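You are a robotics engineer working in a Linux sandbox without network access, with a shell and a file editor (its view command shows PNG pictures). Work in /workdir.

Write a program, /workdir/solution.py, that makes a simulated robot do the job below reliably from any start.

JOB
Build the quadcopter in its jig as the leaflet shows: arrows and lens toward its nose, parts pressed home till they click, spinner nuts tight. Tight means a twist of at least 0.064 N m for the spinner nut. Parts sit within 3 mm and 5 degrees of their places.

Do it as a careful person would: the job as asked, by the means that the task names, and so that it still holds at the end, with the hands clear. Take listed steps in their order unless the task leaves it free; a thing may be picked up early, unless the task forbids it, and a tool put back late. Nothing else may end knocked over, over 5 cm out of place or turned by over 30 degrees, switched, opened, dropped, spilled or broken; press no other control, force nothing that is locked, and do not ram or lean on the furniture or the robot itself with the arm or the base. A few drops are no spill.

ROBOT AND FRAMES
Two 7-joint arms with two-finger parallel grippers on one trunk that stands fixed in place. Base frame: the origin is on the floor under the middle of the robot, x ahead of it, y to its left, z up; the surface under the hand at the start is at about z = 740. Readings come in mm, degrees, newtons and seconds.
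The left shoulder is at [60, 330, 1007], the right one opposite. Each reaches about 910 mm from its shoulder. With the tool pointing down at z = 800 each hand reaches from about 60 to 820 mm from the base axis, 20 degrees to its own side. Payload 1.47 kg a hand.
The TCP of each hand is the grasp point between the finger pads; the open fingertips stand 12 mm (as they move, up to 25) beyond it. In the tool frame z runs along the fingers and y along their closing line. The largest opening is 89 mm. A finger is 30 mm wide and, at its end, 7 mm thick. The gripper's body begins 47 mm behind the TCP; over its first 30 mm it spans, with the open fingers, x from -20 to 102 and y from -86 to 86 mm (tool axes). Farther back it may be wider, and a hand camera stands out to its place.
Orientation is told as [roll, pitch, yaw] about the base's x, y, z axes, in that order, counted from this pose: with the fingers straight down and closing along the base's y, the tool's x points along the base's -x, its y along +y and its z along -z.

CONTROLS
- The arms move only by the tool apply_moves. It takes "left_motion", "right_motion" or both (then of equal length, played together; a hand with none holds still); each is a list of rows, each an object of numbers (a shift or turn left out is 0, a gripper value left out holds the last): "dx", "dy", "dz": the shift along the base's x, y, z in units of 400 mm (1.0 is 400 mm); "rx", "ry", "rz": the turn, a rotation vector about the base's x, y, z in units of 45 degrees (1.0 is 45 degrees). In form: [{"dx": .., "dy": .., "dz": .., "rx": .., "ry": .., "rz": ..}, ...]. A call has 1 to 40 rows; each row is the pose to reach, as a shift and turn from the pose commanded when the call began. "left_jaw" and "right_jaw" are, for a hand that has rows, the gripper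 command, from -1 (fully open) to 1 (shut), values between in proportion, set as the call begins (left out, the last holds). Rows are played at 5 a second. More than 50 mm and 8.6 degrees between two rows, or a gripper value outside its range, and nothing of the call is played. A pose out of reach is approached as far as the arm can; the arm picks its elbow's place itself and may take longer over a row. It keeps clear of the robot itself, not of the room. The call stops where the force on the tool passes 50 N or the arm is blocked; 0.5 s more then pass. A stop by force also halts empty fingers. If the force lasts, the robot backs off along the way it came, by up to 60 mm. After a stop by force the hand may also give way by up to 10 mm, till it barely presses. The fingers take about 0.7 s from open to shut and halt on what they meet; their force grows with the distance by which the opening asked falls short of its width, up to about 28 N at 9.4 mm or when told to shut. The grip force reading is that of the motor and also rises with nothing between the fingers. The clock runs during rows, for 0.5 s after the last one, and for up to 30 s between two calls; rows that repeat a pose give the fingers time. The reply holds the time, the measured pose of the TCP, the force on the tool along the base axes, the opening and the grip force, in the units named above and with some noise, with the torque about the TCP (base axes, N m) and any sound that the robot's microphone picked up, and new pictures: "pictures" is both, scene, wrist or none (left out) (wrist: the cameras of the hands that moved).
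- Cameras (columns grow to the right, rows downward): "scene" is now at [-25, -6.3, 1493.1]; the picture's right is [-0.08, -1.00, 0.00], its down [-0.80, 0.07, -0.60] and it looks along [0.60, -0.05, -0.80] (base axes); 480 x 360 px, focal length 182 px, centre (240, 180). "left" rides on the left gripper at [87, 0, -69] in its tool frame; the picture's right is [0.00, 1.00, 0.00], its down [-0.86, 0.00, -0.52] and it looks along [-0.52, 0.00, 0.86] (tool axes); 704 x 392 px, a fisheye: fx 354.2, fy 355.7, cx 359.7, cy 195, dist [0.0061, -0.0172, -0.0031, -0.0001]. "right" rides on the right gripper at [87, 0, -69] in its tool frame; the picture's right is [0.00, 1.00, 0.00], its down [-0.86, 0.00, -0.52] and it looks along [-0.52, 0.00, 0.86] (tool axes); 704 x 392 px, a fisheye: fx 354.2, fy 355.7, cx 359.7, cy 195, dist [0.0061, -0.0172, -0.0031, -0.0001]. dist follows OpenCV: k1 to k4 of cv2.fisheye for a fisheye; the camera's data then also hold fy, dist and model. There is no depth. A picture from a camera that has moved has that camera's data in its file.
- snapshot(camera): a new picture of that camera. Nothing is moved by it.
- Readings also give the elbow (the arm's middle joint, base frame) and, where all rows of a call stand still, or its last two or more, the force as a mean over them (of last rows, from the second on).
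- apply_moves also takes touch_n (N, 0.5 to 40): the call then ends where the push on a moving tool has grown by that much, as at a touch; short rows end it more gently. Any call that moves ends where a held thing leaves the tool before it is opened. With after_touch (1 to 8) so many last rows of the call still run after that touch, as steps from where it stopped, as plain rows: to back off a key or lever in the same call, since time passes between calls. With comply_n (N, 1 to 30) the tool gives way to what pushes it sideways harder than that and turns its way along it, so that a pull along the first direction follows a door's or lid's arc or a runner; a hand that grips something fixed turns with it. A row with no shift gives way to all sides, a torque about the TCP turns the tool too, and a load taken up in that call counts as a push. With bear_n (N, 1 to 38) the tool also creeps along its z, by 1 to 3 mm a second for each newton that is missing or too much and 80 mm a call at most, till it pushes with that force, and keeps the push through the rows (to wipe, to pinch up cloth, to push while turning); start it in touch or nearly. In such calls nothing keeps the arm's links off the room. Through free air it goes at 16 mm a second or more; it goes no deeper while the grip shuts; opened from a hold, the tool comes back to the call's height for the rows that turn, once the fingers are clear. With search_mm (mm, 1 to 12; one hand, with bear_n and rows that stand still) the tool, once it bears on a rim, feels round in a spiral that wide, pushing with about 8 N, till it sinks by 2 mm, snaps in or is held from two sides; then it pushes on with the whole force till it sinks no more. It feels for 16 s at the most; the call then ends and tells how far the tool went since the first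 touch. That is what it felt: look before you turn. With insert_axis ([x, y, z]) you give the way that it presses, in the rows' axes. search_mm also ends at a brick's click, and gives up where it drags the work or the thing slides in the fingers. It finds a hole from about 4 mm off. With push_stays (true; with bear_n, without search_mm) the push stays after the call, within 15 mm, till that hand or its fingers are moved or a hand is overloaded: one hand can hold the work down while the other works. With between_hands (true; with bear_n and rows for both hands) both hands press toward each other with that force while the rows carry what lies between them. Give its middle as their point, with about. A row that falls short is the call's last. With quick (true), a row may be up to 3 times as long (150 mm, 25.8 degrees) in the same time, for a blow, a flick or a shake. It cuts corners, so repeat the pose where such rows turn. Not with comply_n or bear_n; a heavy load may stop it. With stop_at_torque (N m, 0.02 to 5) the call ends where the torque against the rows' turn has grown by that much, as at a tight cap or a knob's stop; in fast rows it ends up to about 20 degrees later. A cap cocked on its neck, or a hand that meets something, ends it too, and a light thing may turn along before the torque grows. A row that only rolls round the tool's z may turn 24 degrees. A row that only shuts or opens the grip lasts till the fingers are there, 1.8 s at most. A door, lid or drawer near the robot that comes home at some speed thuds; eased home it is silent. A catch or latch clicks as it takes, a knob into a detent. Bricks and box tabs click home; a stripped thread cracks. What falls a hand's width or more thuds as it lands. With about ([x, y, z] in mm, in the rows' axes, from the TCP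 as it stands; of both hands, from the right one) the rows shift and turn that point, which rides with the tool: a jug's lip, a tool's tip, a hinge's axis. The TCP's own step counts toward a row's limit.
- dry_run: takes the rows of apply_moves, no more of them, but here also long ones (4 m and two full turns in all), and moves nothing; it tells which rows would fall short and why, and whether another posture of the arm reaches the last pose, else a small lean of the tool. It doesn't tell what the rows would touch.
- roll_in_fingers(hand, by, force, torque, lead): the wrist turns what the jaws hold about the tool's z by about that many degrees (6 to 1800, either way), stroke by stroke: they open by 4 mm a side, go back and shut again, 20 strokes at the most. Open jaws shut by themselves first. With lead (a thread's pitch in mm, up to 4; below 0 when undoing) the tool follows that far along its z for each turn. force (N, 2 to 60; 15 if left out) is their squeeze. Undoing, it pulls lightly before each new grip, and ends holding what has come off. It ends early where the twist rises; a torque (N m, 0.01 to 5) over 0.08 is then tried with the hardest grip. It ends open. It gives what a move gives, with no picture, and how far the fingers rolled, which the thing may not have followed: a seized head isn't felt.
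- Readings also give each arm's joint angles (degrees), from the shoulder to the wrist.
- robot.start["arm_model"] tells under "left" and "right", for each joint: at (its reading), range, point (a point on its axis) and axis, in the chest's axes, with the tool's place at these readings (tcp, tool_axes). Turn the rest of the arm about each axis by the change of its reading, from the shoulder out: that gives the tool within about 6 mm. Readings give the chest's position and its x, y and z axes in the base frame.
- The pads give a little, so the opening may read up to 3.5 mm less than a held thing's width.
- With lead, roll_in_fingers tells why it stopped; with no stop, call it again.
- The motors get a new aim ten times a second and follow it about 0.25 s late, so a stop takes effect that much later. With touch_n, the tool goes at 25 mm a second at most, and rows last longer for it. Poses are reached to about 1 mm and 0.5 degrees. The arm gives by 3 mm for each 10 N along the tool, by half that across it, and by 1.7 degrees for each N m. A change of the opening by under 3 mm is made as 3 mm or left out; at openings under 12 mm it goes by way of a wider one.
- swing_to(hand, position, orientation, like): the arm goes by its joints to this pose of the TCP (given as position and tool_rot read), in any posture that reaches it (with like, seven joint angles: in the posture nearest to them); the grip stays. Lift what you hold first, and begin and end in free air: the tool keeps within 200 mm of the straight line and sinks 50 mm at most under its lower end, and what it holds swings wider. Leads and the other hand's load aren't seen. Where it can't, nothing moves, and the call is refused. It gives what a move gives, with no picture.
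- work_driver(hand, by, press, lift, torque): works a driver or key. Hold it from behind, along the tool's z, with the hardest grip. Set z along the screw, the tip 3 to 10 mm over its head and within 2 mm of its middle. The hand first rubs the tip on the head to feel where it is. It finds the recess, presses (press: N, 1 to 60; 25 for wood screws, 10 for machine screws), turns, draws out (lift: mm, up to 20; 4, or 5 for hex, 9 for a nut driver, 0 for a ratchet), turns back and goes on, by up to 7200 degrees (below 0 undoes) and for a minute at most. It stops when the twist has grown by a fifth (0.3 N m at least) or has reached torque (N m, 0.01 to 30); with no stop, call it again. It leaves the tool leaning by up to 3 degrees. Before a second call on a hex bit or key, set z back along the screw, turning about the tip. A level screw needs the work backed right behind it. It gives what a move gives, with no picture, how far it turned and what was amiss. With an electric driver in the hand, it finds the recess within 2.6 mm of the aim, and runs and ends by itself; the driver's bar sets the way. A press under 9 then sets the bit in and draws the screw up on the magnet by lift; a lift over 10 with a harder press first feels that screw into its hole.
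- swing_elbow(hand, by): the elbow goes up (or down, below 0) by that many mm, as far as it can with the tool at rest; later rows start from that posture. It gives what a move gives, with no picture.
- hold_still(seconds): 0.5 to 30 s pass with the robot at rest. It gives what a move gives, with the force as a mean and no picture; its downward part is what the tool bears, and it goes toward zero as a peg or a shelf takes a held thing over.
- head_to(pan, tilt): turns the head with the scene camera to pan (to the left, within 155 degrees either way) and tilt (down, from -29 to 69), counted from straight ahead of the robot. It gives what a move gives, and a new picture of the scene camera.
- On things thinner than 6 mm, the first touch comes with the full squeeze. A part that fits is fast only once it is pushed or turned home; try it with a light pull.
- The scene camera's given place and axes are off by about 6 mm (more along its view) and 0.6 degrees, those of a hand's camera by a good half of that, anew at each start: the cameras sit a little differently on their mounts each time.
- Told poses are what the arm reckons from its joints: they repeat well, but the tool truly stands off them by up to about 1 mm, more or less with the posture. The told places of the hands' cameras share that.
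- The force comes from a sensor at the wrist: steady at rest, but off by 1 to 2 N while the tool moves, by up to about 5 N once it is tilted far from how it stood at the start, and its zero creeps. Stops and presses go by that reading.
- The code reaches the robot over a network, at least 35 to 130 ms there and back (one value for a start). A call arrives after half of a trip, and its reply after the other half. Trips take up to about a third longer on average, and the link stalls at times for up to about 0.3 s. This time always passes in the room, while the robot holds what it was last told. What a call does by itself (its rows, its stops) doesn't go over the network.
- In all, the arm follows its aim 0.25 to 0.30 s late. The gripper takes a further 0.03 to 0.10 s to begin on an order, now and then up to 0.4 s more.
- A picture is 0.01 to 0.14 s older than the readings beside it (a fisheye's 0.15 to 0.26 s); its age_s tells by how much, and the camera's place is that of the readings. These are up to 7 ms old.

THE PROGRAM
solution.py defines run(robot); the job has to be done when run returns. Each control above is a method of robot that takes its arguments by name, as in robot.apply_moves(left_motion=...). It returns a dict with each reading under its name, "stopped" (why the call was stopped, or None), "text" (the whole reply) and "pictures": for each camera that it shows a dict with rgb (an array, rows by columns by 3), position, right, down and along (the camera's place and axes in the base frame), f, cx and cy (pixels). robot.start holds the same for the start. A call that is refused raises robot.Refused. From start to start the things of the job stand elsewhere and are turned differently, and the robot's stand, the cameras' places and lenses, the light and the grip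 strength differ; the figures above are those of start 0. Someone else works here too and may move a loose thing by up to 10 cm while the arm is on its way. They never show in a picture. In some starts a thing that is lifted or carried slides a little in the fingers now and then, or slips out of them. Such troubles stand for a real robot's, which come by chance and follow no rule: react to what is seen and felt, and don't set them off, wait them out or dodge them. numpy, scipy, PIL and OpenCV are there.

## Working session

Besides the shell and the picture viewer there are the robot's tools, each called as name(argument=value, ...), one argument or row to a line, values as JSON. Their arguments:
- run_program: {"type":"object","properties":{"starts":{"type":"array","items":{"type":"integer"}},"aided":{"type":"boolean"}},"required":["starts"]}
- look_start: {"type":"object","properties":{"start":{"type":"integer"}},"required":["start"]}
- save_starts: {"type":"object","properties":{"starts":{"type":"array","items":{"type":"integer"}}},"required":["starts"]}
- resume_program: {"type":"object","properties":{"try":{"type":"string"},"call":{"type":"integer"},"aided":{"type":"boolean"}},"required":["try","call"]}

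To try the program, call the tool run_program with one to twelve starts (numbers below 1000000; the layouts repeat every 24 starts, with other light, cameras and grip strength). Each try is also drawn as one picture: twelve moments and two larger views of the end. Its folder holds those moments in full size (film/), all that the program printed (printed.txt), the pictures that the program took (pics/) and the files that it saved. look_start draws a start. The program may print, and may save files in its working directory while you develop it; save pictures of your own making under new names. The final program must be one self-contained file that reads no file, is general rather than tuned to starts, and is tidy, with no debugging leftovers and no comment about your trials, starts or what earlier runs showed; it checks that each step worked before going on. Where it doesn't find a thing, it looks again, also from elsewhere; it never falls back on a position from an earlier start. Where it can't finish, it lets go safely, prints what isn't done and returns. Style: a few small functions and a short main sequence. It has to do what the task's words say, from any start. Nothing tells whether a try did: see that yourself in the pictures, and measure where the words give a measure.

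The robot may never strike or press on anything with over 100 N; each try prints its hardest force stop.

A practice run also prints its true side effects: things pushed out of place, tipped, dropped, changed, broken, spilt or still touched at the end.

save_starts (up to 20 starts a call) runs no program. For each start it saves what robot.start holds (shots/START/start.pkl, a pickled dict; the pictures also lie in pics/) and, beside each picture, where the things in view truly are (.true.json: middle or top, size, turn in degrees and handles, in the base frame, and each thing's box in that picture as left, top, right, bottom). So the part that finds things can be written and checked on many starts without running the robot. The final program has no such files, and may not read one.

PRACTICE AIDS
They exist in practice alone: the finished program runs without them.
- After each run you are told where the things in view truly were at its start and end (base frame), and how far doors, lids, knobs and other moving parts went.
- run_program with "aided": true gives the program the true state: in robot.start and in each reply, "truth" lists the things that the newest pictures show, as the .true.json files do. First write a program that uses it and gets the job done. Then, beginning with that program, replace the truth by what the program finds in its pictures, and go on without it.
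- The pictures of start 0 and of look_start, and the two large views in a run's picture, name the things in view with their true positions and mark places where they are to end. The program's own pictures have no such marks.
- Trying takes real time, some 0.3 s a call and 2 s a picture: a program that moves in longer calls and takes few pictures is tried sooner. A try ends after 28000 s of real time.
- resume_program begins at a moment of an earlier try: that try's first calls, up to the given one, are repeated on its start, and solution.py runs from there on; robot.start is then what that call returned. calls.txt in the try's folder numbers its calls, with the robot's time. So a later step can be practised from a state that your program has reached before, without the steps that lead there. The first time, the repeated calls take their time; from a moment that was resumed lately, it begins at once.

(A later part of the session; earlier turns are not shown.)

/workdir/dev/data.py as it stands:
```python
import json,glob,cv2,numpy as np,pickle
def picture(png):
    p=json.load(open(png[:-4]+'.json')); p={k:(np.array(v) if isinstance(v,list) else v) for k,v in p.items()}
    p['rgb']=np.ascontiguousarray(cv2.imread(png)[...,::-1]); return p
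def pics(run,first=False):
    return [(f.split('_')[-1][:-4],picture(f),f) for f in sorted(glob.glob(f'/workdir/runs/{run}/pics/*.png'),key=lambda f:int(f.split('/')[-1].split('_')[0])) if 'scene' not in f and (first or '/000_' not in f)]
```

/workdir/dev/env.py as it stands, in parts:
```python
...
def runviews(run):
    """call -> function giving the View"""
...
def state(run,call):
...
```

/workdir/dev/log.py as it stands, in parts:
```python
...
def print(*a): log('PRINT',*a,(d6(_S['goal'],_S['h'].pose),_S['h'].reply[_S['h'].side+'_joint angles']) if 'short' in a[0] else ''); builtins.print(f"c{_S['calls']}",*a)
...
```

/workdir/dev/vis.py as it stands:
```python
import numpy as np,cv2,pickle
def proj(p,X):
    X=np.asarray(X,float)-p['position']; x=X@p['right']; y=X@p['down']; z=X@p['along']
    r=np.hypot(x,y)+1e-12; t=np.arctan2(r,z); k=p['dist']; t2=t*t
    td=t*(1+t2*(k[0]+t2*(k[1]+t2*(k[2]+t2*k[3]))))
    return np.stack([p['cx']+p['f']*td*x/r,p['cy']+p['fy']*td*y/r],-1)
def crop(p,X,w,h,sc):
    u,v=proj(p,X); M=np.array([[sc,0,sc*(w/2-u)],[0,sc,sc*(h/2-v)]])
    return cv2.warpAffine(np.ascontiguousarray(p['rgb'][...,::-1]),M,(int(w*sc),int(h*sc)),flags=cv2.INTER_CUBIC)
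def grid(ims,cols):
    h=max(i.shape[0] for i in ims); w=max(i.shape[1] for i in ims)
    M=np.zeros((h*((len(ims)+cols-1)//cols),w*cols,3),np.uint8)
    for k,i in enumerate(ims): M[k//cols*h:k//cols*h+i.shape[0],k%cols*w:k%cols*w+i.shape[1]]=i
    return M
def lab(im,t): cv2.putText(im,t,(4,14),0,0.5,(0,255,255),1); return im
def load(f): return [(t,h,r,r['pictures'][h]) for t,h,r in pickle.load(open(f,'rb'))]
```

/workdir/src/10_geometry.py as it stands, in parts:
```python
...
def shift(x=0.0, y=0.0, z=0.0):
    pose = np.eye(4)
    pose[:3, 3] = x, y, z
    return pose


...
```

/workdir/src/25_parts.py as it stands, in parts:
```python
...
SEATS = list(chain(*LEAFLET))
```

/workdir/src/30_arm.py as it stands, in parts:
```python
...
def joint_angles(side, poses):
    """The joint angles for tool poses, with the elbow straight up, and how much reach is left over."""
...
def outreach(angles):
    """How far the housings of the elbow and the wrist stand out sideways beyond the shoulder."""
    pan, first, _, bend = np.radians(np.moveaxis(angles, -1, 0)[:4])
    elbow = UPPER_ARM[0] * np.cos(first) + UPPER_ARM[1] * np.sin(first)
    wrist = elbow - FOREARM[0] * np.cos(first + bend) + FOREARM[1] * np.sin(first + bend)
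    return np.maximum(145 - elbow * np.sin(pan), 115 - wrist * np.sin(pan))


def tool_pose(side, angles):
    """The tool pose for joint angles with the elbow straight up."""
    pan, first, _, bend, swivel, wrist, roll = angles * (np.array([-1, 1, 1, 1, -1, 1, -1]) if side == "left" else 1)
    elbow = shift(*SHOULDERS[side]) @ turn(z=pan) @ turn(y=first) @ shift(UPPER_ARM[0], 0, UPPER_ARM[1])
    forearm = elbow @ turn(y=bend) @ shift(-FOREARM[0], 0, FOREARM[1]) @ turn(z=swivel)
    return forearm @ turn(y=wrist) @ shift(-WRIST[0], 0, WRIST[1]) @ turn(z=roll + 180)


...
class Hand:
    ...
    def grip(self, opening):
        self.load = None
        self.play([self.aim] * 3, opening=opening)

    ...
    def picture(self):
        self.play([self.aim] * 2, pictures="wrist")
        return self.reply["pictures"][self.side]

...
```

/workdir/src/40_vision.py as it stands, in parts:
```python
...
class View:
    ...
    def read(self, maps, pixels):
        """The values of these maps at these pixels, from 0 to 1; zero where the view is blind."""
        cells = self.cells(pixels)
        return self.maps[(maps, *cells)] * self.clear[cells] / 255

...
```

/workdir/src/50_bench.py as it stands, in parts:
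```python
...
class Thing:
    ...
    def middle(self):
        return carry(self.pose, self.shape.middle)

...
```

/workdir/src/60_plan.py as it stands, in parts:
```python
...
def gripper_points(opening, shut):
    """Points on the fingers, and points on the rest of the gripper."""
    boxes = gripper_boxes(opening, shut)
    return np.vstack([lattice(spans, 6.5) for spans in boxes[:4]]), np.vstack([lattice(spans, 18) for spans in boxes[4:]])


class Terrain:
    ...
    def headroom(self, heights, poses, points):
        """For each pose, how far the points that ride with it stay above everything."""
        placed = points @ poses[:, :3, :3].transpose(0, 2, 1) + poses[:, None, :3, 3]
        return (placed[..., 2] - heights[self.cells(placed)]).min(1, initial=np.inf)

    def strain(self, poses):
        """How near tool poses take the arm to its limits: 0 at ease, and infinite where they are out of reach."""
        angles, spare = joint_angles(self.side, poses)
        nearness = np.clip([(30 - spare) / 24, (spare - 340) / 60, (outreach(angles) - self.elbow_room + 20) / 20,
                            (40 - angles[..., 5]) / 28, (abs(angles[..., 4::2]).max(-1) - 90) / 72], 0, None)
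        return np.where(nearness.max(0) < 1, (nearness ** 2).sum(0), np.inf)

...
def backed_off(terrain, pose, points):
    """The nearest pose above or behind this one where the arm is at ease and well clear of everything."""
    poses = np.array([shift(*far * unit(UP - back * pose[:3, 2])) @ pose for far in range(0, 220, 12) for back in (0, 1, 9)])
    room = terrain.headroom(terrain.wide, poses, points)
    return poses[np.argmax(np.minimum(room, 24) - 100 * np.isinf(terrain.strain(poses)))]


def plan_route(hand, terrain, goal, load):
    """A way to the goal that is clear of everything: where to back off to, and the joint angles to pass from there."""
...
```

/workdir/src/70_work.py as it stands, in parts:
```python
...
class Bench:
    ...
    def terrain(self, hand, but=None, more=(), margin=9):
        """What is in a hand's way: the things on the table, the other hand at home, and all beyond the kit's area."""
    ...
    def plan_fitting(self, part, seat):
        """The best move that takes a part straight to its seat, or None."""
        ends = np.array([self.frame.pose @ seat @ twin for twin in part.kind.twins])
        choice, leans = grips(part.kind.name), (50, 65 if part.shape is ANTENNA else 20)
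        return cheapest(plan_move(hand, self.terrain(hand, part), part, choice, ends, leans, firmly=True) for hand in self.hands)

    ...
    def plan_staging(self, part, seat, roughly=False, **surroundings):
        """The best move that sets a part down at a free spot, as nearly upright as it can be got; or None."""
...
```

```bash
cd /workdir; cat > dev/q6.py <<'E'
exec(open('/workdir/dev/env.py').read())
def setup(run,c,xy):
    b=state(run,c); L=pickle.load(open(f'runs/{run}/views.pkl','rb')); cc,s,m,op,pose,*_=[r for r in L if r[0]<=c+2][-1]
    h=next(h for h in b.hands if h.side==s); h.aim=h.pose=pose; h.opening=op
    return b,h,min(b.parts,key=lambda p:np.linalg.norm(p.middle[:2]-xy))
def diag(hand,terrain,goal,load):
    side, points = hand.side, np.vstack([*gripper_points(10 * np.ceil(hand.opening / 10), 0), load])
    ends = np.array([backed_off(terrain, pose, points) for pose in (hand.aim, goal)])
    print(' from',hand.aim[:3,3],'to',goal[:3,3],'ends',ends[:,:3,3],'q',joint_angles(side,ends)[0].round(),'room',terrain.headroom(terrain.wide,ends,points),'strain',terrain.strain(ends))
    try: plan_route(hand,terrain,goal,load); print('ok')
    except NoWay: print('NoWay')
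    a,b=joint_angles(side,ends)[0]; P=np.linspace(a,b,12); print(terrain.headroom(terrain.wide,np.array([tool_pose(side,q) for q in P]),points).round(),outreach(P).round(),terrain.elbow_room)
run='045_start74'; b,h,part=setup(run,252,(450,-212)); part.attempts=[]
seat=[s for n,s in SEATS if n=='motor' and np.linalg.norm((b.frame.pose@s)[:2,3]-(731,-6))<9][0]
b0=state(run,251); m=b.plan_fitting(part,seat); print(m.hand.side,m.cost); diag(m.hand,b.terrain(m.hand),m.start@m.grip@shift(z=-50),np.zeros((0,3)))
run='045_start75'; b,h,part=setup(run,106,(400,117)); m=b.plan_staging(part,seat); print(m.hand.side,m.cost); diag(m.hand,b.terrain(m.hand),m.start@m.grip@shift(z=-50),np.zeros((0,3)))
E
python dev/q6.py; dev/lg 045_start74 254 255; dev/lg 045_start74 942 962;  sed -n 103,110p runs/045_start75/calls.txt
```

```text
right 2.7569814734323077
 from [ 451.8 -222.9  822.3] to [ 453.04 -223.06  822.  ] ends [[ 451.8  -222.9   834.3 ]
 [ 453.04 -223.06  834.  ]] q [[ 13.   1.   0. 141.   8.  39. -96.]
 [ 13.   1.   0. 140.   8.  39. -96.]] room [33.57 33.27] strain [0.01 0.01]
ok
[34. 34. 34. 33. 33. 33. 33. 33. 33. 33. 33. 33.] [132. 132. 132. 132. 132. 132. 132. 132. 132. 132. 132. 132.] 370.1766211425696
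right 4.123538073715812
 from [ 350. -330. 1007.] to [350.9  106.91 801.53] ends [[ 350.   -330.   1007.  ]
 [ 350.9   106.91  801.53]] q [[ -0. -38.  -0. 143.   0.  74.   0.]
 [ 67.  20.   0. 130. -96.  39. 140.]] room [242.44  34.03] strain [0.   0.48]
NoWay
[ 242.  223.  206.  191.  178.  165.  151.  118.   -5.  -63. -126.   34.] [145. 157. 163. 164. 158. 148. 132. 112.  88.  62.  34.   6.] 170.38713119413717
c254] set True motor@[450.5 -212 758 ] tilt0 0.80 rival 0.79 truth[451 -213 758] yaw72.0 tilt0
c254] PRINT Trying the motor again: no clear way was found for the right hand 
c254] INSTALL motor@[450.5 -212 758 ] tilt0 seat [-66 -74 28] call 252
c254] move fit motor@[450.5 -212 758 ] tilt0 right lean 10>10 w24 cost2.4 end [731.3 -6.3 767.1] tilt0 tip [0.2 0 8.5]
c942] frame [1 0.2 0 0 0 -0.2]
c942] offset -0.0 0.49 [599.3 -6.1 791.2] truth[598 -5 792] yaw-138.0 tilt0
c942] INSTALL pink propeller@[729.7 -300.4 750.2] tilt0 seat [-66 -74 48] call 940
c942] move fit pink propeller@[729.7 -300.4 750.2] tilt0 right lean 20>20 w13 cost5.8 end [731.3 -6.3 787.1] tilt0 tip [-7.5 0 6.7]
c950] sight [-3.5 0.2 0 0 0 -0.3] 0.79 pink propeller@[726.2 -300.2 750.2] tilt0 truth[729 -297 750] yaw-96.0 tilt0
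c952] feel False [726.6 -299.7 777.3] F[0.8 -1.5 1.5] w18.0
c953] close True 13.0 [725.7 -298.4 776.5] F[0.4 -0.1 0.5] w12.8
c958] feel False [730.6 -298.6 776.3] F[-0.1 -0.3 1.7] w12.8
c959] withdraw; from aim [3.4 -9.8 -29.1]
c961] set True pink propeller@[729.1 -299.7 750.2] tilt0 0.79 rival 0.79 truth[732 -296 750] yaw-95.0 tilt0
c961] PRINT Trying the pink propeller again: no clear way was found for the right hand 
c961] INSTALL pink propeller@[729.1 -299.7 750.2] tilt0 seat [-66 -74 48] call 959
c961] move set_down pink propeller@[729.1 -299.7 750.2] tilt0 right lean 0>0 w13 cost1.4 end [450 -160 740.2] tilt0 tip [24 0 1]
103 328.5 s apply_moves
104 331.1 s apply_moves
105 333.1 s swing_to
106 335.0 s swing_to
107 337.5 s apply_moves
108 340.1 s apply_moves
109 342.7 s apply_moves
110 345.4 s apply_moves
```

```bash
cd /workdir; cat > dev/q7.py <<'E'
exec(open('/workdir/dev/env.py').read())
ims=[]
for run,c in eval(sys.argv[1]):
    R=runviews(run); v=R[min(R,key=lambda k:abs(k-c))](); im=np.ascontiguousarray(v.picture['rgb'][90:392,200:520,::-1]); ims.append(lab(cv2.resize(im,None,fx=1.3,fy=1.3,interpolation=cv2.INTER_CUBIC),f'{run} {c}'))
cv2.imwrite('v/a.png',grid(ims,3))
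E
rm -f v/a.png; python dev/q7.py "[('045_start87',523),('045_start87',549),('045_start87',614)]"
```

```text
(no output)
```

```bash
cd /workdir; wc -l src/*.py; cat src/80_build.py
```

```text
  106 src/10_geometry.py
  114 src/20_shapes.py
  131 src/25_parts.py
  214 src/30_arm.py
  311 src/40_vision.py
  167 src/50_bench.py
  219 src/60_plan.py
  256 src/70_work.py
  279 src/80_build.py
 1797 total


# ---------------------------------------------------------------- building

PUSHES, FIRM_PUSHES = (16, 20, 24), (20, 26, 32)
TIGHT, NUT_LEAD, NUT_WIDTH = 0.064, 0.8, 15.6
ATTEMPTS, STROKES = 16, 36


class Builder(Bench):
    """The steps of the work. Each raises a Setback where it fails, with the hand empty and clear."""

    def pick(self, part, move):
        """Takes hold of a part, once a last look has shown it in its place; returns its pose in the tool's axes."""
        hand, grip, part.pose = move.hand, move.grip, move.start
        opening = self.terrain(hand, part).opening(part.pose @ grip, move.width)
        hand.grip(opening)
        self.travel(hand, part.pose @ grip @ shift(z=-STANDOFF))
        self.sight(part, hand.look())
        if distance(part.pose, move.start) > 4 or twist(part.pose, move.start) > 10:
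            raise Setback("it has shifted")
        tool, part.lost = part.pose @ grip, True
        hand.settle(tool @ shift(z=-30))
        hand.feel(tool[:3, 3] - hand.pose[:3, 3], 5)
        if distance(hand.pose, tool) > 2.5 or not hand.close_on(move.width * move.firm, move.width):
            hand.withdraw(opening)
            raise Setback("the fingers did not get hold of it")
        across, _, deeper = (inverse(tool) @ hand.pose)[:3, 3]
        part.lost, part.views = False, []
        return shift(-across, 0, -deeper) @ inverse(grip)

    def handle(self, part, move, finish):
        """Picks a part up and finishes the move with it. If that fails, the part is put back where it was."""
        part.attempts.append(move)
        hand, hold = move.hand, self.pick(part, move)
        try:
            hand.move(raised(hand.aim, 25), pace=15)
            finish(part, move, hold)
            part.attempts.pop()
        except Setback:
            if hand.holding:
                self.put_back(part, move, hold)
            elif hand.dropped:
                part.pose, part.lost, part.tumbled = hand.pose @ hold, True, True
                hand.grip(move.width)
            hand.load = None
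            raise

    def put_back(self, part, move, hold):
        hand, part.lost, part.tumbled = move.hand, True, True
        try:
            hand.move(raised(hand.aim, 25), pace=15)
            self.set_down(part, move._replace(end=move.start), hold)
        except Setback:
            if hand.holding:
                hand.feel(-hand.pose[2, 3] * UP + TABLE * UP)
                hand.withdraw(move.width + USUAL_PLAY)
            part.pose = hand.pose @ hold

    def set_down(self, part, move, hold):
        """Sets a held part down, and looks how it has come to rest."""
        hand, tool = move.hand, move.end @ inverse(hold)
        self.travel(hand, raised(tool, 20), part, hold)
        hand.feel(tool[:3, 3] - hand.pose[:3, 3] - 1.5 * UP, 3)
        # A propeller that is pinched by the edges of a blade rolls on to its side.
        rolled = part.kind.supplied is ON_RACK and hand.opening < move.width - 7
        part.pose = raised(move.end @ part.kind.tilts[1], 6.3) if rolled else righted(move.end)
        part.tumbled = part.lost = True
        hand.grip(self.terrain(hand, part).opening(tool, move.width))
        hand.withdraw()
        self.views = [hand.look()]
        views = self.seen_apart(self.views, part)
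        score, pose = best_fit(views, part.shape, [part.pose], 4)
        if score > max(SURE, resting_fit(views, part.kind, part.core, part.rests, 12)[0] - 0.1):
            part.pose, part.views, part.lost = pose, self.views, False

    def frame_seen(self, views, *hiding):
        """The pose of the frame as these views have it, which takes in the small errors of the arm and the camera."""
        fitted = [part for part in self.parts if part.seat is not None]
        return refine([view.without([*fitted, *hiding]) for view in views], FRAME, self.frame.pose, (1, 1, 0.2, 0.05, 0.05, 0.3))

    def in_hand(self, part, hand, view, hold):
        """Just how a held part sits in the fingers by this view. If it has slid, it is to be gripped anew."""
        shape, pose, axes = part.shape, hand.pose @ hold, hand.pose
        spin = 4 if part.kind.supplied is ON_RACK else 0.5
        if spin > 1:
            pose = scan([view], shape, [pose @ turn(z=a) for a in range(-24, 25, 4)], 0)[0][1]
        firm = refine([view], shape, pose, (1.2, 0.7, 0.2, 0.3, 1, spin), axes)
        slides = [nudge(pose, shape.solids[0].middle, (0, 0, z, 0, a, 0), axes)
                  for z in (3.5, 5, 7, 10) for a in (-10, -5, 0, 5, 10)]
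        score, rival = likeness([view], shape, firm)[0], scan([view], shape, slides, 1.2, axes[:3, :2].T)[0][0]
        if max(rival, 0.5 * SURE) > score + 0.04 * len(part.attempts):
            raise Setback("it has slid in the fingers")
        return inverse(hand.pose) @ firm

    def fit(self, part, move, hold):
        """Brings a held part over its seat, lines it up by a picture, and presses it home."""
        hand, kind, seat = move.hand, part.kind, inverse(self.frame.pose) @ move.end
        self.travel(hand, raised(move.end, kind.entry + 12) @ inverse(hold), part, hold)
        view = hand.look()
        hold = hold if part.shape is NUT else self.in_hand(part, hand, view, hold)
        tool = self.frame_seen([view], Thing(part.shape, hand.pose @ hold)) @ seat @ inverse(hold)
        short = lambda: not hand.clicked and hand.pose[2, 3] - tool[2, 3] > max(2.8, kind.entry / 2)
        hand.settle(raised(tool, kind.entry + 3))
        zero, hand.clicked = hand.force[2], False
        hand.feel(-(kind.entry + 4) * UP)
        for _ in range(2):
            if short():
                hand.press([12], zero, search_mm=4)
        if not (short() or hand.clicked or part.shape is NUT):
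            hand.press(PUSHES if kind.clicks else PUSHES[1:2], zero)
        if short() or (hand.dropped and not hand.clicked):
            raise Setback("it did not go into its seat")
        if not hand.clicked and hand.pose[2, 3] < tool[2, 3] - 6:
            self.offset_seen(part, seat, [hand.look()])
        hand.withdraw(self.terrain(hand, part).opening(tool, move.width))
        part.pose, part.seat = move.end, seat
        self.secure(part, hand)

    def secure(self, part, hand):
        """Sees to it that a part which is in its seat is fast there."""
        try:
            if part.shape is NUT:
                part.loose = not self.tighten(part)
            elif not hand.clicked and (not self.sits_home(part, hand) or part.kind.clicks):
                if not self.push_home(part) and not self.sits_home(part, hand):
                    raise Setback("it does not sit home")
        except Setback:
            part.seat, part.lost, part.tumbled = None, True, True
            raise

    def sits_home(self, part, hand):
        """Whether a part is seen all the way down in its seat. In doubt, a second view decides."""
        views = [hand.look()]
        return self.offset_seen(part, part.seat, views) < 1.5 or \
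            self.offset_seen(part, part.seat, views + self.gaze(part.middle, besides=views)) < 2

    def offset_seen(self, part, seat, views):
        """How far above its seat the views show a part."""
        seat = self.frame_seen(views) @ seat
        score, pose = best_fit(views, part.shape, [raised(seat, z) for z in (0, 2, 4, 7)], 1.2, (0.4, 0.4, 3, 1, 1, 2))
        if score < 0.7 * SURE:
            raise Setback("it is not to be seen in its seat")
        return pose[2, 3] - seat[2, 3]

    def take_stance(self, part, point, depth, width, rolls=(0,)):
        """Brings a hand over a fitted part, along a line through this point; returns the hand and its pose at work."""
        choices = []
        for hand in self.hands:
            poses, terrain = stances(hand, point, fingertips(width) - depth), self.terrain(hand, part)
            costs = np.mean([terrain.cost(poses @ turn(z=roll), width) for roll in rolls], 0) + (lean(poses) / 4) ** 2
            choices.append((costs.min() + distance(hand.pose, part.pose) / 500, hand, poses[costs.argmin()]))
        cost, hand, tool = min(choices, key=lambda choice: choice[0])
        if not np.isfinite(cost):
            raise Setback("no hand can get at it")
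        hand.grip(width and width + 8)
        self.travel(hand, tool @ shift(z=-STANDOFF))
        tool = self.frame_seen([hand.look()]) @ inverse(self.frame.pose) @ tool
        hand.settle(tool @ shift(z=-18))
        return hand, tool

    def push_home(self, part):
        """Presses on a fitted part with the shut fingers; tells whether it clicked."""
        hand, _ = self.take_stance(part, carry(part.pose, part.shape.corners[:, 2].max() * UP), -3, 0)
        zero, hand.clicked = hand.force[2], False
        hand.feel(-35 * UP)
        hand.press(FIRM_PUSHES, zero)
        hand.withdraw()
        return hand.clicked

    def tighten(self, nut):
        """Screws a nut down its shaft until the fingers slip on it. Once it bears, its twist is read all along the stroke."""
        hand, tool = self.take_stance(nut, carry(nut.pose, 6.5 * UP), 4, NUT_WIDTH, range(-90, 1, 18))
        hand.settle(tool)
        felt = 0
        for stroke in range(STROKES):
            bearing = felt > 0.5 * TIGHT
            felt = hand.wring(raised(tool, -min(2.5, stroke * NUT_LEAD / 4)), NUT_WIDTH + 8, 11 if bearing else 1)
            if hand.opening < NUT_WIDTH - 3 or (bearing and felt > 1.05 * TIGHT):
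                break
        gone = hand.opening < NUT_WIDTH - 3
        hand.withdraw(NUT_WIDTH + 8)
        if gone:
            raise Setback("it is not on its shaft")
        return felt > TIGHT

    def push_clear(self, part, hand, tool, way):
        """Slides a part over the table with the shut fingers."""
        hand.grip(0)
        self.travel(hand, tool @ shift(z=-STANDOFF))
        hand.feel(tool[:3, 3] - hand.pose[:3, 3])
        part.pose, part.lost, part.tumbled = shift(*0.85 * way) @ part.pose, True, True
        hand.feel(way, 8)
        hand.withdraw()

    def make_room(self, part):
        """Frees a part that can't be gripped: moves a neighbour away, grips with less room to spare, or pushes it clear."""
        for other in sorted(self.others(part), key=lambda other: gap(other.points, part.points).min()):
            move = other.seat is None and gap(other.points, part.points).min() < 45 and self.plan_staging(other, LEVEL)
            if move:
                return self.handle(other, move, self.set_down)
        for roughly, margin in (False, 3), (True, 9), (True, 3):
            if move := self.plan_staging(part, LEVEL, roughly, margin=margin):
                return self.handle(part, move, self.set_down)
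        if push := self.plan_pushing(part):
            return self.push_clear(part, *push)
        part.lost = True
        raise Setback("no way to grip it was found")

    def stage(self, part, seat):
        """One move toward having the part upright at a handy spot."""
        if move := self.plan_staging(part, seat):
            self.handle(part, move, self.set_down)
        else:
            self.make_room(part)

    def persist(self, part, step):
        """Repeats a step with a part until the step tells that it is done."""
        for _ in range(ATTEMPTS):
            try:
                for lost in [other for other in self.parts if other.lost]:
                    self.recover(lost)
                if step():
                    return
            except Setback as setback:
                print(f"Trying the {part.kind.name} again: {setback}.")
        raise Setback(f"the {part.kind.name} could not be fitted")

    def install(self, part, seat):
        """One move toward having the part in its seat; tells whether it is there."""
        if move := self.plan_fitting(part, seat):
            self.handle(part, move, self.fit)
        else:
            self.stage(part, seat)
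        return part.seat is not None

    def fetch_early(self, part):
        """Moves a part if the parts that are fitted before it would keep the hands from it; tells whether it may stay."""
        last = max(k for k, (name, _) in enumerate(SEATS) if name == part.kind.name)
        earlier = [Thing(KINDS[name].shape, self.frame.pose @ seat) for name, seat in SEATS[:last]]
        if gap(part.middle, self.frame.points) > 90 or self.plan_staging(part, LEVEL, more=earlier):
            return True
        self.stage(part, LEVEL)
        return False

    def build(self, step):
        """Does one step of the leaflet. Parts that lie on top of others go first, each to the nearest free seat."""
        free = list(step)
        while free:
            pairs = [(part, k) for part in self.parts for k, (name, _) in enumerate(free)
                     if part.seat is None and part.kind.name == name]
            part, k = min(pairs, key=lambda pair: distance(pair[0].pose, self.frame.pose @ free[pair[1]][1]) - 100 * pair[0].middle[2])
            seat = free.pop(k)[1]
            self.persist(part, lambda: self.install(part, seat))

    def stand_down(self):
        """Takes the hands clear, and tells what is left to do."""
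        for hand in self.hands:
            with suppress(Setback):
                hand.move(raised(hand.aim, 40))
        with suppress(Setback):
            self.go_home()
        left = Counter(name for name, _ in SEATS) - Counter(part.kind.name for part in self.parts if part.seat is not None and not part.loose)
        print(f"Not fitted: {', '.join(f'{n} x {name}' for name, n in left.items())}." if left else "The quadcopter is built.")


def run(robot):
    builder = Builder(robot)
    try:
        builder.get_bearings()
        builder.take_stock()
        for part in builder.parts:
            with suppress(Setback):
                builder.persist(part, lambda: builder.fetch_early(part))
        for step in LEAFLET:
            builder.build(step)
    except Setback as setback:
        print(f"Stopped: {setback}.")
    builder.stand_down()
```

```bash
cd /workdir; cat src/30_arm.py src/70_work.py
```

```text
# ---------------------------------------------------------------- arms

SHOULDERS = {"left": np.array([60.0, 330.0, 1007.0]), "right": np.array([60.0, -330.0, 1007.0])}
UPPER_ARM, FOREARM, WRIST = (52.5, 293.0), (77.5, 342.5), (76.0, 246.8)
FULL_OPENING, STANDOFF = 89.0, 50
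OUTWARD = turn(z=180) @ DOWN


class Setback(Exception):
    """A step did not work; the message says how."""


class NoWay(Setback):
    """A move was not begun, as things stand in its way."""


def joint_angles(side, poses):
    """The joint angles for tool poses, with the elbow straight up, and how much reach is left over."""
    x, z, target = poses[..., :3, 0], poses[..., :3, 2], poses[..., :3, 3] - SHOULDERS[side]
    upper, lower = np.hypot(*UPPER_ARM), np.hypot(*FOREARM)
    forearm = unit(target)
    for _ in range(12):
        across = unit(forearm - dot(forearm, z) * z)
        wrist = target - WRIST[1] * z - WRIST[0] * across
        span = np.sqrt(dot(wrist, wrist))
        pan, slope = np.arctan2(wrist[..., 1:2], wrist[..., :1]), np.arccos(wrist[..., 2:] / span)
        bends = [np.arccos(np.clip((a * a + span * span - b * b) / (2 * a * span), -1, 1))
                 for a, b in ((upper, lower), (lower, upper))]
        first, second = slope - bends[0] - np.arctan2(*UPPER_ARM), slope + bends[1] + np.arctan2(*FOREARM)
        forearm = np.concatenate([np.sin(second) * np.cos(pan), np.sin(second) * np.sin(pan), np.cos(second)], -1)
    level = np.concatenate([-np.sin(pan), np.cos(pan), 0 * pan], -1)
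    hinge, hand = unit(np.cross(forearm, z)), -1 if side == "left" else 1
    swivel = np.arctan2(dot(np.cross(level, hinge), forearm), dot(level, hinge))
    roll = np.arctan2(dot(np.cross(across, x), z), dot(across, x))
    angles = [hand * pan, first, 0 * pan, second - first, hand * swivel, np.arccos(dot(forearm, z)), hand * roll]
    return np.degrees(np.concatenate(angles, -1)), upper + lower - span[..., 0]


def outreach(angles):
    """How far the housings of the elbow and the wrist stand out sideways beyond the shoulder."""
    pan, first, _, bend = np.radians(np.moveaxis(angles, -1, 0)[:4])
    elbow = UPPER_ARM[0] * np.cos(first) + UPPER_ARM[1] * np.sin(first)
    wrist = elbow - FOREARM[0] * np.cos(first + bend) + FOREARM[1] * np.sin(first + bend)
    return np.maximum(145 - elbow * np.sin(pan), 115 - wrist * np.sin(pan))


def tool_pose(side, angles):
    """The tool pose for joint angles with the elbow straight up."""
    pan, first, _, bend, swivel, wrist, roll = angles * (np.array([-1, 1, 1, 1, -1, 1, -1]) if side == "left" else 1)
    elbow = shift(*SHOULDERS[side]) @ turn(z=pan) @ turn(y=first) @ shift(UPPER_ARM[0], 0, UPPER_ARM[1])
    forearm = elbow @ turn(y=bend) @ shift(-FOREARM[0], 0, FOREARM[1]) @ turn(z=swivel)
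    return forearm @ turn(y=wrist) @ shift(-WRIST[0], 0, WRIST[1]) @ turn(z=roll + 180)


def facing(side, point, tilt, roll):
    """The tool pose at a point that leans this far away from the shoulder and is rolled this far."""
    return shift(*point) @ turn(z=heading(point - SHOULDERS[side])) @ turn(y=-tilt) @ turn(z=roll) @ OUTWARD


def steps(a, b, pace):
    """Poses on the straight way from a to b, a row apart."""
    way, spin = b[:3, 3] - a[:3, 3], turn_between(a, b)
    n = int(max(distance(a, b) / pace, twist(a, b) / 8)) + 1
    return [shift(*a[:3, 3] + way * k / n) @ turn(*spin * k / n) @ shift(*-a[:3, 3]) @ a for k in range(1, n + 1)]


def fingertips(opening):
    """How far the fingertips stand beyond the TCP at this opening."""
    return np.sqrt(55 ** 2 - ((opening - 18) / 2) ** 2) - 29.7


def camera_pose(picture):
    pose = shift(*picture["position"])
    pose[:3, :3] = Rotation.from_matrix(np.column_stack([picture[axis] for axis in ("right", "down", "along")])).as_matrix()
    return pose


def gripper_boxes(opening, shut=None):
    """Spans in tool axes of the boxes that hold the fingers, as they shut to a width, their links, body and camera."""
    shut = opening if shut is None else shut
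    tip, inner, pad = max(fingertips(opening), fingertips(shut)), shut / 2, opening / 2
    finger = [(15.3, inner, pad + 7, tip - 17, tip), (15.3, inner, pad + 12.5, tip - 62, tip - 17),
              (16, min(inner + 5, 15), pad + 31, -50, tip - 42), (8, 30, 0.73 * pad + 54, -68, -30)]
    pair = [((-x, x), sorted((side * y0, side * y1)), (z0, z1)) for x, y0, y1, z0, z1 in finger for side in (1, -1)]
    return pair + [((-30, 30), (-54, 54), (-80, -44)), ((-38, 38), (-54, 54), (-260, -80)),
                   ((-57, 0), (-25, 25), (-120, -80)), ((30, 109), (-18, 18), (-125, -60))]


class Hand:
    """One arm with its gripper and camera."""

    def __init__(self, robot, side):
        self.robot, self.side = robot, side
        self.aim = self.mount = self.offset = LEVEL
        self.cast, self.load, self.clicked = None, None, False
        self.note(robot.start)
        self.lens = inverse(self.pose) @ camera_pose(robot.start["pictures"][side])
        self.home = shift(*SHOULDERS[side]) @ shift(290) @ OUTWARD

    def note(self, reply):
        read = lambda name: np.array(reply[f"{self.side}_{name}"])
        self.pose = self.offset @ pose_of(read("position"), read("tool_rot"))
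        self.opening, self.force, self.twist = float(read("grip_width")), read("ft_force"), read("moment")[2]
        self.reply, self.stopped = reply, reply["stopped"]
        self.clicked |= any(sound in str(reply.get("heard")) for sound in ("snap", "click"))
        if self.stopped or distance(self.pose, self.aim) > 3 or twist(self.pose, self.aim) > 2:
            self.aim = self.pose

    @property
    def holding(self):
        return self.load is not None and self.opening > max(self.load - 3.5, 0.3)

    @property
    def dropped(self):
        return self.load is not None and not self.holding

    def insist(self):
        if self.dropped:
            raise Setback("it slipped out of the fingers")
        if self.stopped:
            raise Setback(f"the {self.side} arm was stopped: {self.stopped}")

    def play(self, poses, opening=None, **options):
        """One call of apply_moves through these poses."""
        rows = [np.r_[(pose[:3, 3] - self.aim[:3, 3]) / 400, turn_between(self.aim, pose) / 45] for pose in poses]
        options[self.side + "_motion"] = [dict(zip(("dx", "dy", "dz", "rx", "ry", "rz"), row.tolist())) for row in rows]
        if opening is not None:
            options[self.side + "_jaw"] = float(np.clip(1 - 2 * opening / FULL_OPENING, -1, 1))
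        try:
            reply = self.robot.apply_moves(**options)
        except self.robot.Refused as refusal:
            raise Setback(f"a move was refused: {refusal}") from refusal
        self.aim = poses[-1]
        self.note(reply)

    def move(self, *goals, pace=40, rest=0, **options):
        """Moves through free air, by straight ways between the goals."""
        poses = [pose for a, b in zip((self.aim, *goals), goals) for pose in steps(a, b, pace)] + [goals[-1]] * rest
        for first in range(0, len(poses), 40):
            self.play(poses[first:first + 40], **options)
            self.insist()

    def swing(self, goal, angles=None):
        """Goes to the goal by the joints, into the posture with the elbow straight up."""
        angles = joint_angles(self.side, goal)[0] if angles is None else angles
        try:
            reply = self.robot.swing_to(hand=self.side, position=(goal - self.offset)[:3, 3].tolist(),
                                        orientation=orientation_of(goal).tolist(), like=angles.tolist())
        except self.robot.Refused:
            return self.move(goal)
        self.aim = goal
        self.note(reply)
        self.insist()

    def settle(self, goal):
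        """Comes to rest at the goal, as exactly as the readings allow."""
        self.move(goal, pace=15, rest=2)
        for _ in range(3):
            miss = goal[:3, 3] - self.pose[:3, 3]
            if np.linalg.norm(miss) < 0.3:
                return
            self.move(shift(*miss) @ self.aim, rest=1)
        if distance(goal, self.pose) > 1.5:
            raise Setback(f"the {self.side} arm falls short of its aim")

    def grip(self, opening):
        self.load = None
        self.play([self.aim] * 3, opening=opening)

    def close_on(self, least, most):
        """Shuts the fingers, and tells whether they hold something of about this width."""
        self.play([self.aim] * 5, opening=0)
        self.load = max(least, self.opening)
        return self.holding and self.opening < most + 2

    def withdraw(self, opening=None):
        """Opens the fingers this far, and draws them back along their length."""
        if opening:
            self.grip(opening)
        self.move(self.aim @ shift(z=-STANDOFF), pace=15)

    def feel(self, way, force=4):
        """Moves this way until the tool touches something, and tells whether it did."""
        self.play(steps(self.aim, shift(*way) @ self.aim, max(2, np.linalg.norm(way) / 39)), touch_n=force)
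        return bool(self.stopped)

    def press(self, forces, zero, **options):
        """Bears straight down, harder and harder until something clicks, then eases off. Zero is the idle reading."""
        bear = lambda force, **how: self.play([self.aim] * 8, insert_axis=[0, 0, -1], bear_n=max(1, force + zero), **how)
        for force in forces:
            if not self.clicked:
                bear(force, **options or dict(comply_n=2))
        bear(1, comply_n=1)
        self.aim = self.pose

    def wring(self, end, opening, calls):
        """Turns what lies between the fingers by a quarter turn clockwise, in so many calls; returns the most twist felt."""
        rows = [end @ turn(z=a) for a in np.linspace(-90, 0, 9)]
        self.play([self.aim] * 2 + rows[6::-2], opening=opening)
        idle, twists = self.twist, []
        for poses in np.array_split([rows[0]] * 3 + rows[1:], calls):
            self.play(poses, opening=0)
            self.insist()
            twists.append(self.twist - idle)
        return max(twists)

    def picture(self):
        self.play([self.aim] * 2, pictures="wrist")
        return self.reply["pictures"][self.side]

    def look(self):
        return View(self, self.picture(), self.opening)


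# ---------------------------------------------------------------- the bench

SURE, CERTAIN, CLOSE, PUSH = 0.4, 0.55, 255, 55
# The hands keep to this area about the frame. A wall may stand just beyond it.
KIT_AREA = box(720, 1200, 0)
SURVEYS = [((480, 330), (770, 330), (770, 70), (550, 70)), ((560, 200), (620, 330), (780, 220), (620, 20))]


class Bench:
    """The two hands, and what is known of the table."""

    def __init__(self, robot):
        self.hands = [Hand(robot, side) for side in SHOULDERS]
        self.frame, self.fixtures = None, []
        self.parts, self.views = [], []
        self.leaflets = self.clutter = np.zeros((0, 3))
        self.bounds = box((0, 1000), 960, 0)

    def others(self, part):
        return [other for other in self.parts if other is not part and not other.lost]

    def terrain(self, hand, but=None, more=(), margin=9):
        """What is in a hand's way: the things on the table, the other hand at home, and all beyond the kit's area."""
        bodies = [carry(thing.pose, solid.corners) for thing in (*self.fixtures, *self.others(but), *more)
                  for solid in thing.shape.solids]
        (_, right, _), (back, left, _) = self.bounds.min(0), self.bounds.max(0)
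        idle = next(other.home for other in self.hands if other is not hand)
        bodies += [box((back, 2000), 2000, 4000), box(4000, (left, 1000), 4000), box(4000, (-1000, right), 4000),
                   box((-400, 110), 190, 2000) + idle[:3, 3]]
        elbow_room = (left if hand.side == "left" else -right) + 20 - abs(SHOULDERS[hand.side][1])
        return Terrain(hand.side, elbow_room, bodies, np.vstack([self.leaflets, self.clutter]), margin)

    def travel(self, hand, goal, part=None, hold=None):
        """Takes a hand to the goal, with the part that it holds, once the other hand is out of the way."""
        for other in self.hands:
            if other is not hand and distance(other.pose, other.home) > 30:
                follow(other, other.home, *plan_route(other, self.terrain(other), other.home, np.zeros((0, 3))))
        load = carry(hold, part.shape.surface[::4]) if part else np.zeros((0, 3))
        follow(hand, goal, *plan_route(hand, self.terrain(hand, part), goal, load))

    def nearest_first(self, point):
        return sorted(self.hands, key=lambda hand: np.linalg.norm(point - SHOULDERS[hand.side]))

    def gaze(self, point, hands=None, besides=None, **choices):
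        """A close view of a point, as a list that is empty if there is none. Besides other views, it is a slanting one."""
        avoided = [] if besides is None else [-UP, *[point - view.camera[:3, 3] for view in besides]]
        for hand in hands or self.nearest_first(point):
            poses, terrain = viewpoints(hand, point, **choices), self.terrain(hand)
            room = terrain.headroom(terrain.wide, poses, np.vstack(gripper_points(FULL_OPENING, 0)))
            poses = [pose for pose in poses[(terrain.strain(poses) < 0.7) & (room > 25)]
                     if all(angle((pose @ hand.lens)[:3, 2], sight) > 30 for sight in avoided)]
            for pose in poses[:3]:
                with suppress(NoWay):
                    self.travel(hand, pose)
                    if hand.opening < 60:
                        hand.grip(FULL_OPENING)
                    return [hand.look()]
        return []

    def survey(self, spots):
        """Views of the whole table from high above. Each hand starts and ends at home."""
        views = []
        for hand in self.hands:
            hand.grip(FULL_OPENING)
            pictures = []
            for x, y in spots:
                hand.swing(viewpoints(hand, np.array([x, y * np.sign(hand.home[1, 3]), TABLE]), [380], [0])[1])
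                pictures.append(hand.picture())
            hand.swing(hand.home)
            colours = np.vstack([picture["rgb"][20:240:4, 100:600:4] for picture in pictures]) + 1.0
            hand.cast = np.median(colours / colours.mean(2, keepdims=True), (0, 1)).astype(np.float32)
            views += [View(hand, picture, hand.opening) for picture in pictures]
        return views

    def far_corner(self, hand):
        """A view of the table beside and behind the leaflet, on this hand's side."""
        point = self.frame.middle + (170, 340 * np.sign(hand.home[1, 3]), -30)
        return self.gaze(point, [hand], ranges=(360, 300))

    def go_home(self):
        for hand in self.hands:
            if distance(hand.pose, hand.home) > 30:
                self.travel(hand, hand.home)

    def map_table(self, frames):
        """Sets the cameras right on the frame, and maps the rack and whatever else stands about."""
        self.frame = Thing(FRAME, calibrate(self.views, frames))
        self.fixtures, self.bounds = [self.frame, Thing(JIG, self.frame.pose)], self.frame.middle + KIT_AREA
        self.views = [View(view.hand, view.picture, view.opening) for view in self.views]
        score, pose = find_rack([view.without(self.fixtures) for view in self.views], self.frame.pose)
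        if score < SURE:
            raise Setback("the propellers' rack was not found")
        self.fixtures.append(Thing(RACK, pose))
        self.leaflets, self.clutter = skyline(self.views)
        self.claim(*self.fixtures)

    def claim(self, *things):
        """Takes known things off the map of unknown ones."""
        self.clutter = self.clutter[gap(self.clutter, np.vstack([thing.points for thing in things])) > 22]

    def get_bearings(self):
        for hand in self.hands:
            hand.swing(shift(130, 0, 50) @ hand.home)
        for spots in SURVEYS:
            self.views += self.survey(spots)
            fits = {hand: find_frame([view for view in self.views if view.hand is hand]) for hand in self.hands}
            if all(score > 0.3 for score, _ in fits.values()):
                break
        else:
            raise Setback("the frame was not found")
        self.map_table({hand: pose for hand, (_, pose) in fits.items()})
        for hand in self.hands:
            for rolls in (-85, -60, -30), (85, 60, 30):
                self.views += self.gaze(self.frame.middle, [hand], rolls=rolls)
            self.views += self.far_corner(hand)
        self.map_table(dict.fromkeys(self.hands, self.frame.pose))

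    def seen_apart(self, views, part):
        """The views, blind to the things that might be taken for a part, but not to those that it may lie on."""
        if part.tumbled:
            apart = [other for other in self.others(part) if other.seat is None or other.kind is part.kind]
            return [view.without(apart) for view in views]
        return [view.without(self.fixtures[:2 if part.kind.supplied is ON_RACK else 3] + self.others(part)) for view in views]

    def ground(self, points):
        """How high the plate is that lies under each point: the jig's, the rack's, or none."""
        plates = [(thing.shape.solids[0], carry(inverse(thing.pose), points)) for thing in self.fixtures[1:]]
        return np.max([plate.corners[:, 2].max() * (plate.depth(at * (1, 1, 0) + UP) > 0) for plate, at in plates], 0)

    def examine(self, part, point):
        """How well a part fits about this point when seen from close by, as (likeness, pose, views)."""
        close = lambda: [view for view in nearest(self.views, point) if view.range_to(point) < CLOSE]
        for count in range(3 if part.tumbled else 1):
            if len(close()) <= count:
                self.views += self.gaze(point, besides=close() if count else None)
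        views, reach = nearest(self.views, point), max(6, part.shape.radius / 4)
        if part.tumbled:
            props = np.vstack([thing.points for thing in self.fixtures + self.others(part)])
            score, pose = loose_fit(self.seen_apart(views, part), part.kind, point, self.ground, props)
        else:
            score, pose = resting_fit(self.seen_apart(views, part), part.kind, point, part.rests, reach, self.ground(point))
        points = carry(pose, part.shape.corners)
        sunk = np.percentile(TABLE + self.ground(points) - points[:, 2], 98)
        return score - 0.1 * (not close()), raised(pose, np.clip(sunk, 0, 3)), views[:2]

    def search(self, part):
        """Looks for a part in the views at hand and checks the likeliest places; tells whether it is found."""
        fits = candidates(self.seen_apart(self.views, part), part, self.frame.middle + 0.95 * KIT_AREA)
        if part.tumbled:
            fits = ranked((score + 0.2 * ramp(np.linalg.norm(point - part.middle), 200, 60), point) for score, point in fits)
        found = [(SURE, None, [])]
        for score, point in fits[:4]:
            if score > 0.6 * SURE and ranked(found)[0][0] < CERTAIN:
                found.append(self.examine(part, point))
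        _, pose, views = ranked(found)[0]
        if views:
            part.pose, part.views, part.lost = pose, views, False
            self.claim(part)
        return bool(views)

    def find(self, part):
        """Finds a part, looking again and from elsewhere if need be."""
        for spots in (None, *SURVEYS):
            if spots:
                self.go_home()
                self.views = self.survey(spots) + [view for hand in self.hands for view in self.far_corner(hand)]
            if self.search(part):
                return
        raise Setback(f"the {part.kind.name} was not found")

    def take_stock(self):
        """Finds every part of the kit, those with a colour of their own first."""
        for name, _ in sorted(SEATS, key=lambda seat: KINDS[seat[0]].shape.solids[0].colour not in HUES):
            part = Thing(KINDS[name].shape, None, KINDS[name])
            self.find(part)
            self.parts.append(part)
        self.views = []

    def sight(self, part, view):
        """Corrects the pose of a part by a new view of it."""
        views, expected = self.seen_apart([view, *part.views], part), part.pose
        turned = [nudge(expected, part.shape.solids[0].middle, (0, 0, 0, 0, 0, a)) for a in (90, 180, 270)]
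        fits = [best_fit(views[:1], part.shape, poses, 6) for poses in ([expected], turned)]
        backing = [score + np.mean([scan([one], part.shape, [pose], 2.4)[0][0] for one in views]) for score, pose in fits]
        score, pose = fits[int(backing[1] > backing[0] + 0.08)]
        pose = min((pose @ twin for twin in part.kind.twins), key=lambda same: twist(same, expected))
        moved = distance(pose, expected) > 4 or twist(pose, expected) > 10
        part.lost = score < SURE or (moved and score < CERTAIN)
        if part.lost:
            raise Setback("it does not lie where it was expected")
        unmoved = distance(pose, expected) < 2 and twist(pose, expected) < 6
        part.pose, part.views = refine(views[:3], part.shape, pose) if unmoved else pose, [view, *part.views[:2]]

    def recover(self, part):
        """Finds a part that is not where it was."""
        self.views = self.gaze(part.middle * (1, 1, 0) + TABLE * UP, ranges=(300, 250))
        self.find(part)

    def free_spots(self, part, hand, seat):
        """Bare spots of the table in front of the robot, handy for this hand and for the one nearest the seat."""
        spots = np.array(list(product(range(350, 560, 20), range(-340, 341, 20), [TABLE])))
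        taken = np.vstack([self.clutter, *[thing.points for thing in self.fixtures + self.others(part)]])
        room = gap(spots, taken) - part.shape.radius
        reach = [np.linalg.norm(spots - SHOULDERS[one.side], axis=1) for one in (hand, self.nearest_first(seat[:3, 3])[0])]
        costs = sum(((span - 500) / 130) ** 2 for span in reach) + (np.clip(70 - room, 0, None) / 35) ** 2
        costs += np.linalg.norm(spots - part.middle, axis=1) / 500 + (np.clip(430 - spots[:, 0], 0, None) / 90) ** 2
        chosen = []
        for k in np.argsort(costs):
            if room[k] > 25 and len(chosen) < 5 and all(np.linalg.norm(spots[k] - spots[j]) > 70 for j in chosen):
                chosen.append(k)
        return spots[chosen], costs[chosen]

    def plan_fitting(self, part, seat):
        """The best move that takes a part straight to its seat, or None."""
        ends = np.array([self.frame.pose @ seat @ twin for twin in part.kind.twins])
        choice, leans = grips(part.kind.name), (50, 65 if part.shape is ANTENNA else 20)
        return cheapest(plan_move(hand, self.terrain(hand, part), part, choice, ends, leans, firmly=True) for hand in self.hands)

    def plan_pushing(self, part):
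        """A push that slides a part over clear table to where it can be gripped, as (hand, tool pose, way); or None."""
        pushes = []
        for hand in self.hands:
            before, after = self.terrain(hand), self.terrain(hand, part)
            for way in rod(PUSH, 0, 0, sides=12)[:12]:
                passed = np.array([shift(*way * share) @ part.pose for share in (0.3, 0.6, 0.9)])
                if after.headroom(after.narrow, passed, part.shape.surface).min() > -2:
                    pushes.append(plan_push(hand, before, after, part, way))
        pushes = sorted((push for push in pushes if np.isfinite(push[0])), key=lambda push: push[0] + push[3][0] / PUSH)
        for _, hand, tool, way in pushes[:6]:
            start, part.pose = part.pose, shift(*0.85 * way) @ part.pose
            move, part.pose = self.plan_staging(part, LEVEL), start
            if move:
                return hand, tool, way
        return pushes[0][1:] if pushes else None

    def plan_staging(self, part, seat, roughly=False, **surroundings):
        """The best move that sets a part down at a free spot, as nearly upright as it can be got; or None."""
        kind, seat = part.kind, self.frame.pose @ seat
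        rests = list(product(kind.tilts, [0]))
        choice, ways = grips(kind.name), (rests[0], *kind.rocking, *rests[1:])
        if roughly:
            choice, ways = rough_grips(part), [(shift(*-part.pose[:3, 3]) @ part.pose, 0)]
        choices = [(hand, self.terrain(hand, part, **surroundings), *self.free_spots(part, hand, seat)) for hand in self.hands]
        for way in ways:
            rest, moves = lying_about(kind.shape, np.zeros(3), [way])[0], []
            for hand, terrain, spots, costs in choices:
                ends = np.array([shift(x, y) @ turn(z=a) @ rest for x, y, _ in spots for a in range(0, 360, 20)])
                askew = [min(twist(end @ twin, seat) for twin in kind.twins[::len(kind.twins) // 4 or 1]) for end in ends]
                averted = 3 * ramp(dot(ends[:, :2, 2], unit(ends[:, :2, 3] - SHOULDERS[hand.side][:2]))[:, 0], -0.3, -1)
                extra = 0.5 * costs.repeat(18) + np.array(askew) / 180 + averted
                moves.append(plan_move(hand, terrain, part, choice, ends, (65, 70), extra))
            if any(moves):
                return cheapest(moves)
        return None
```

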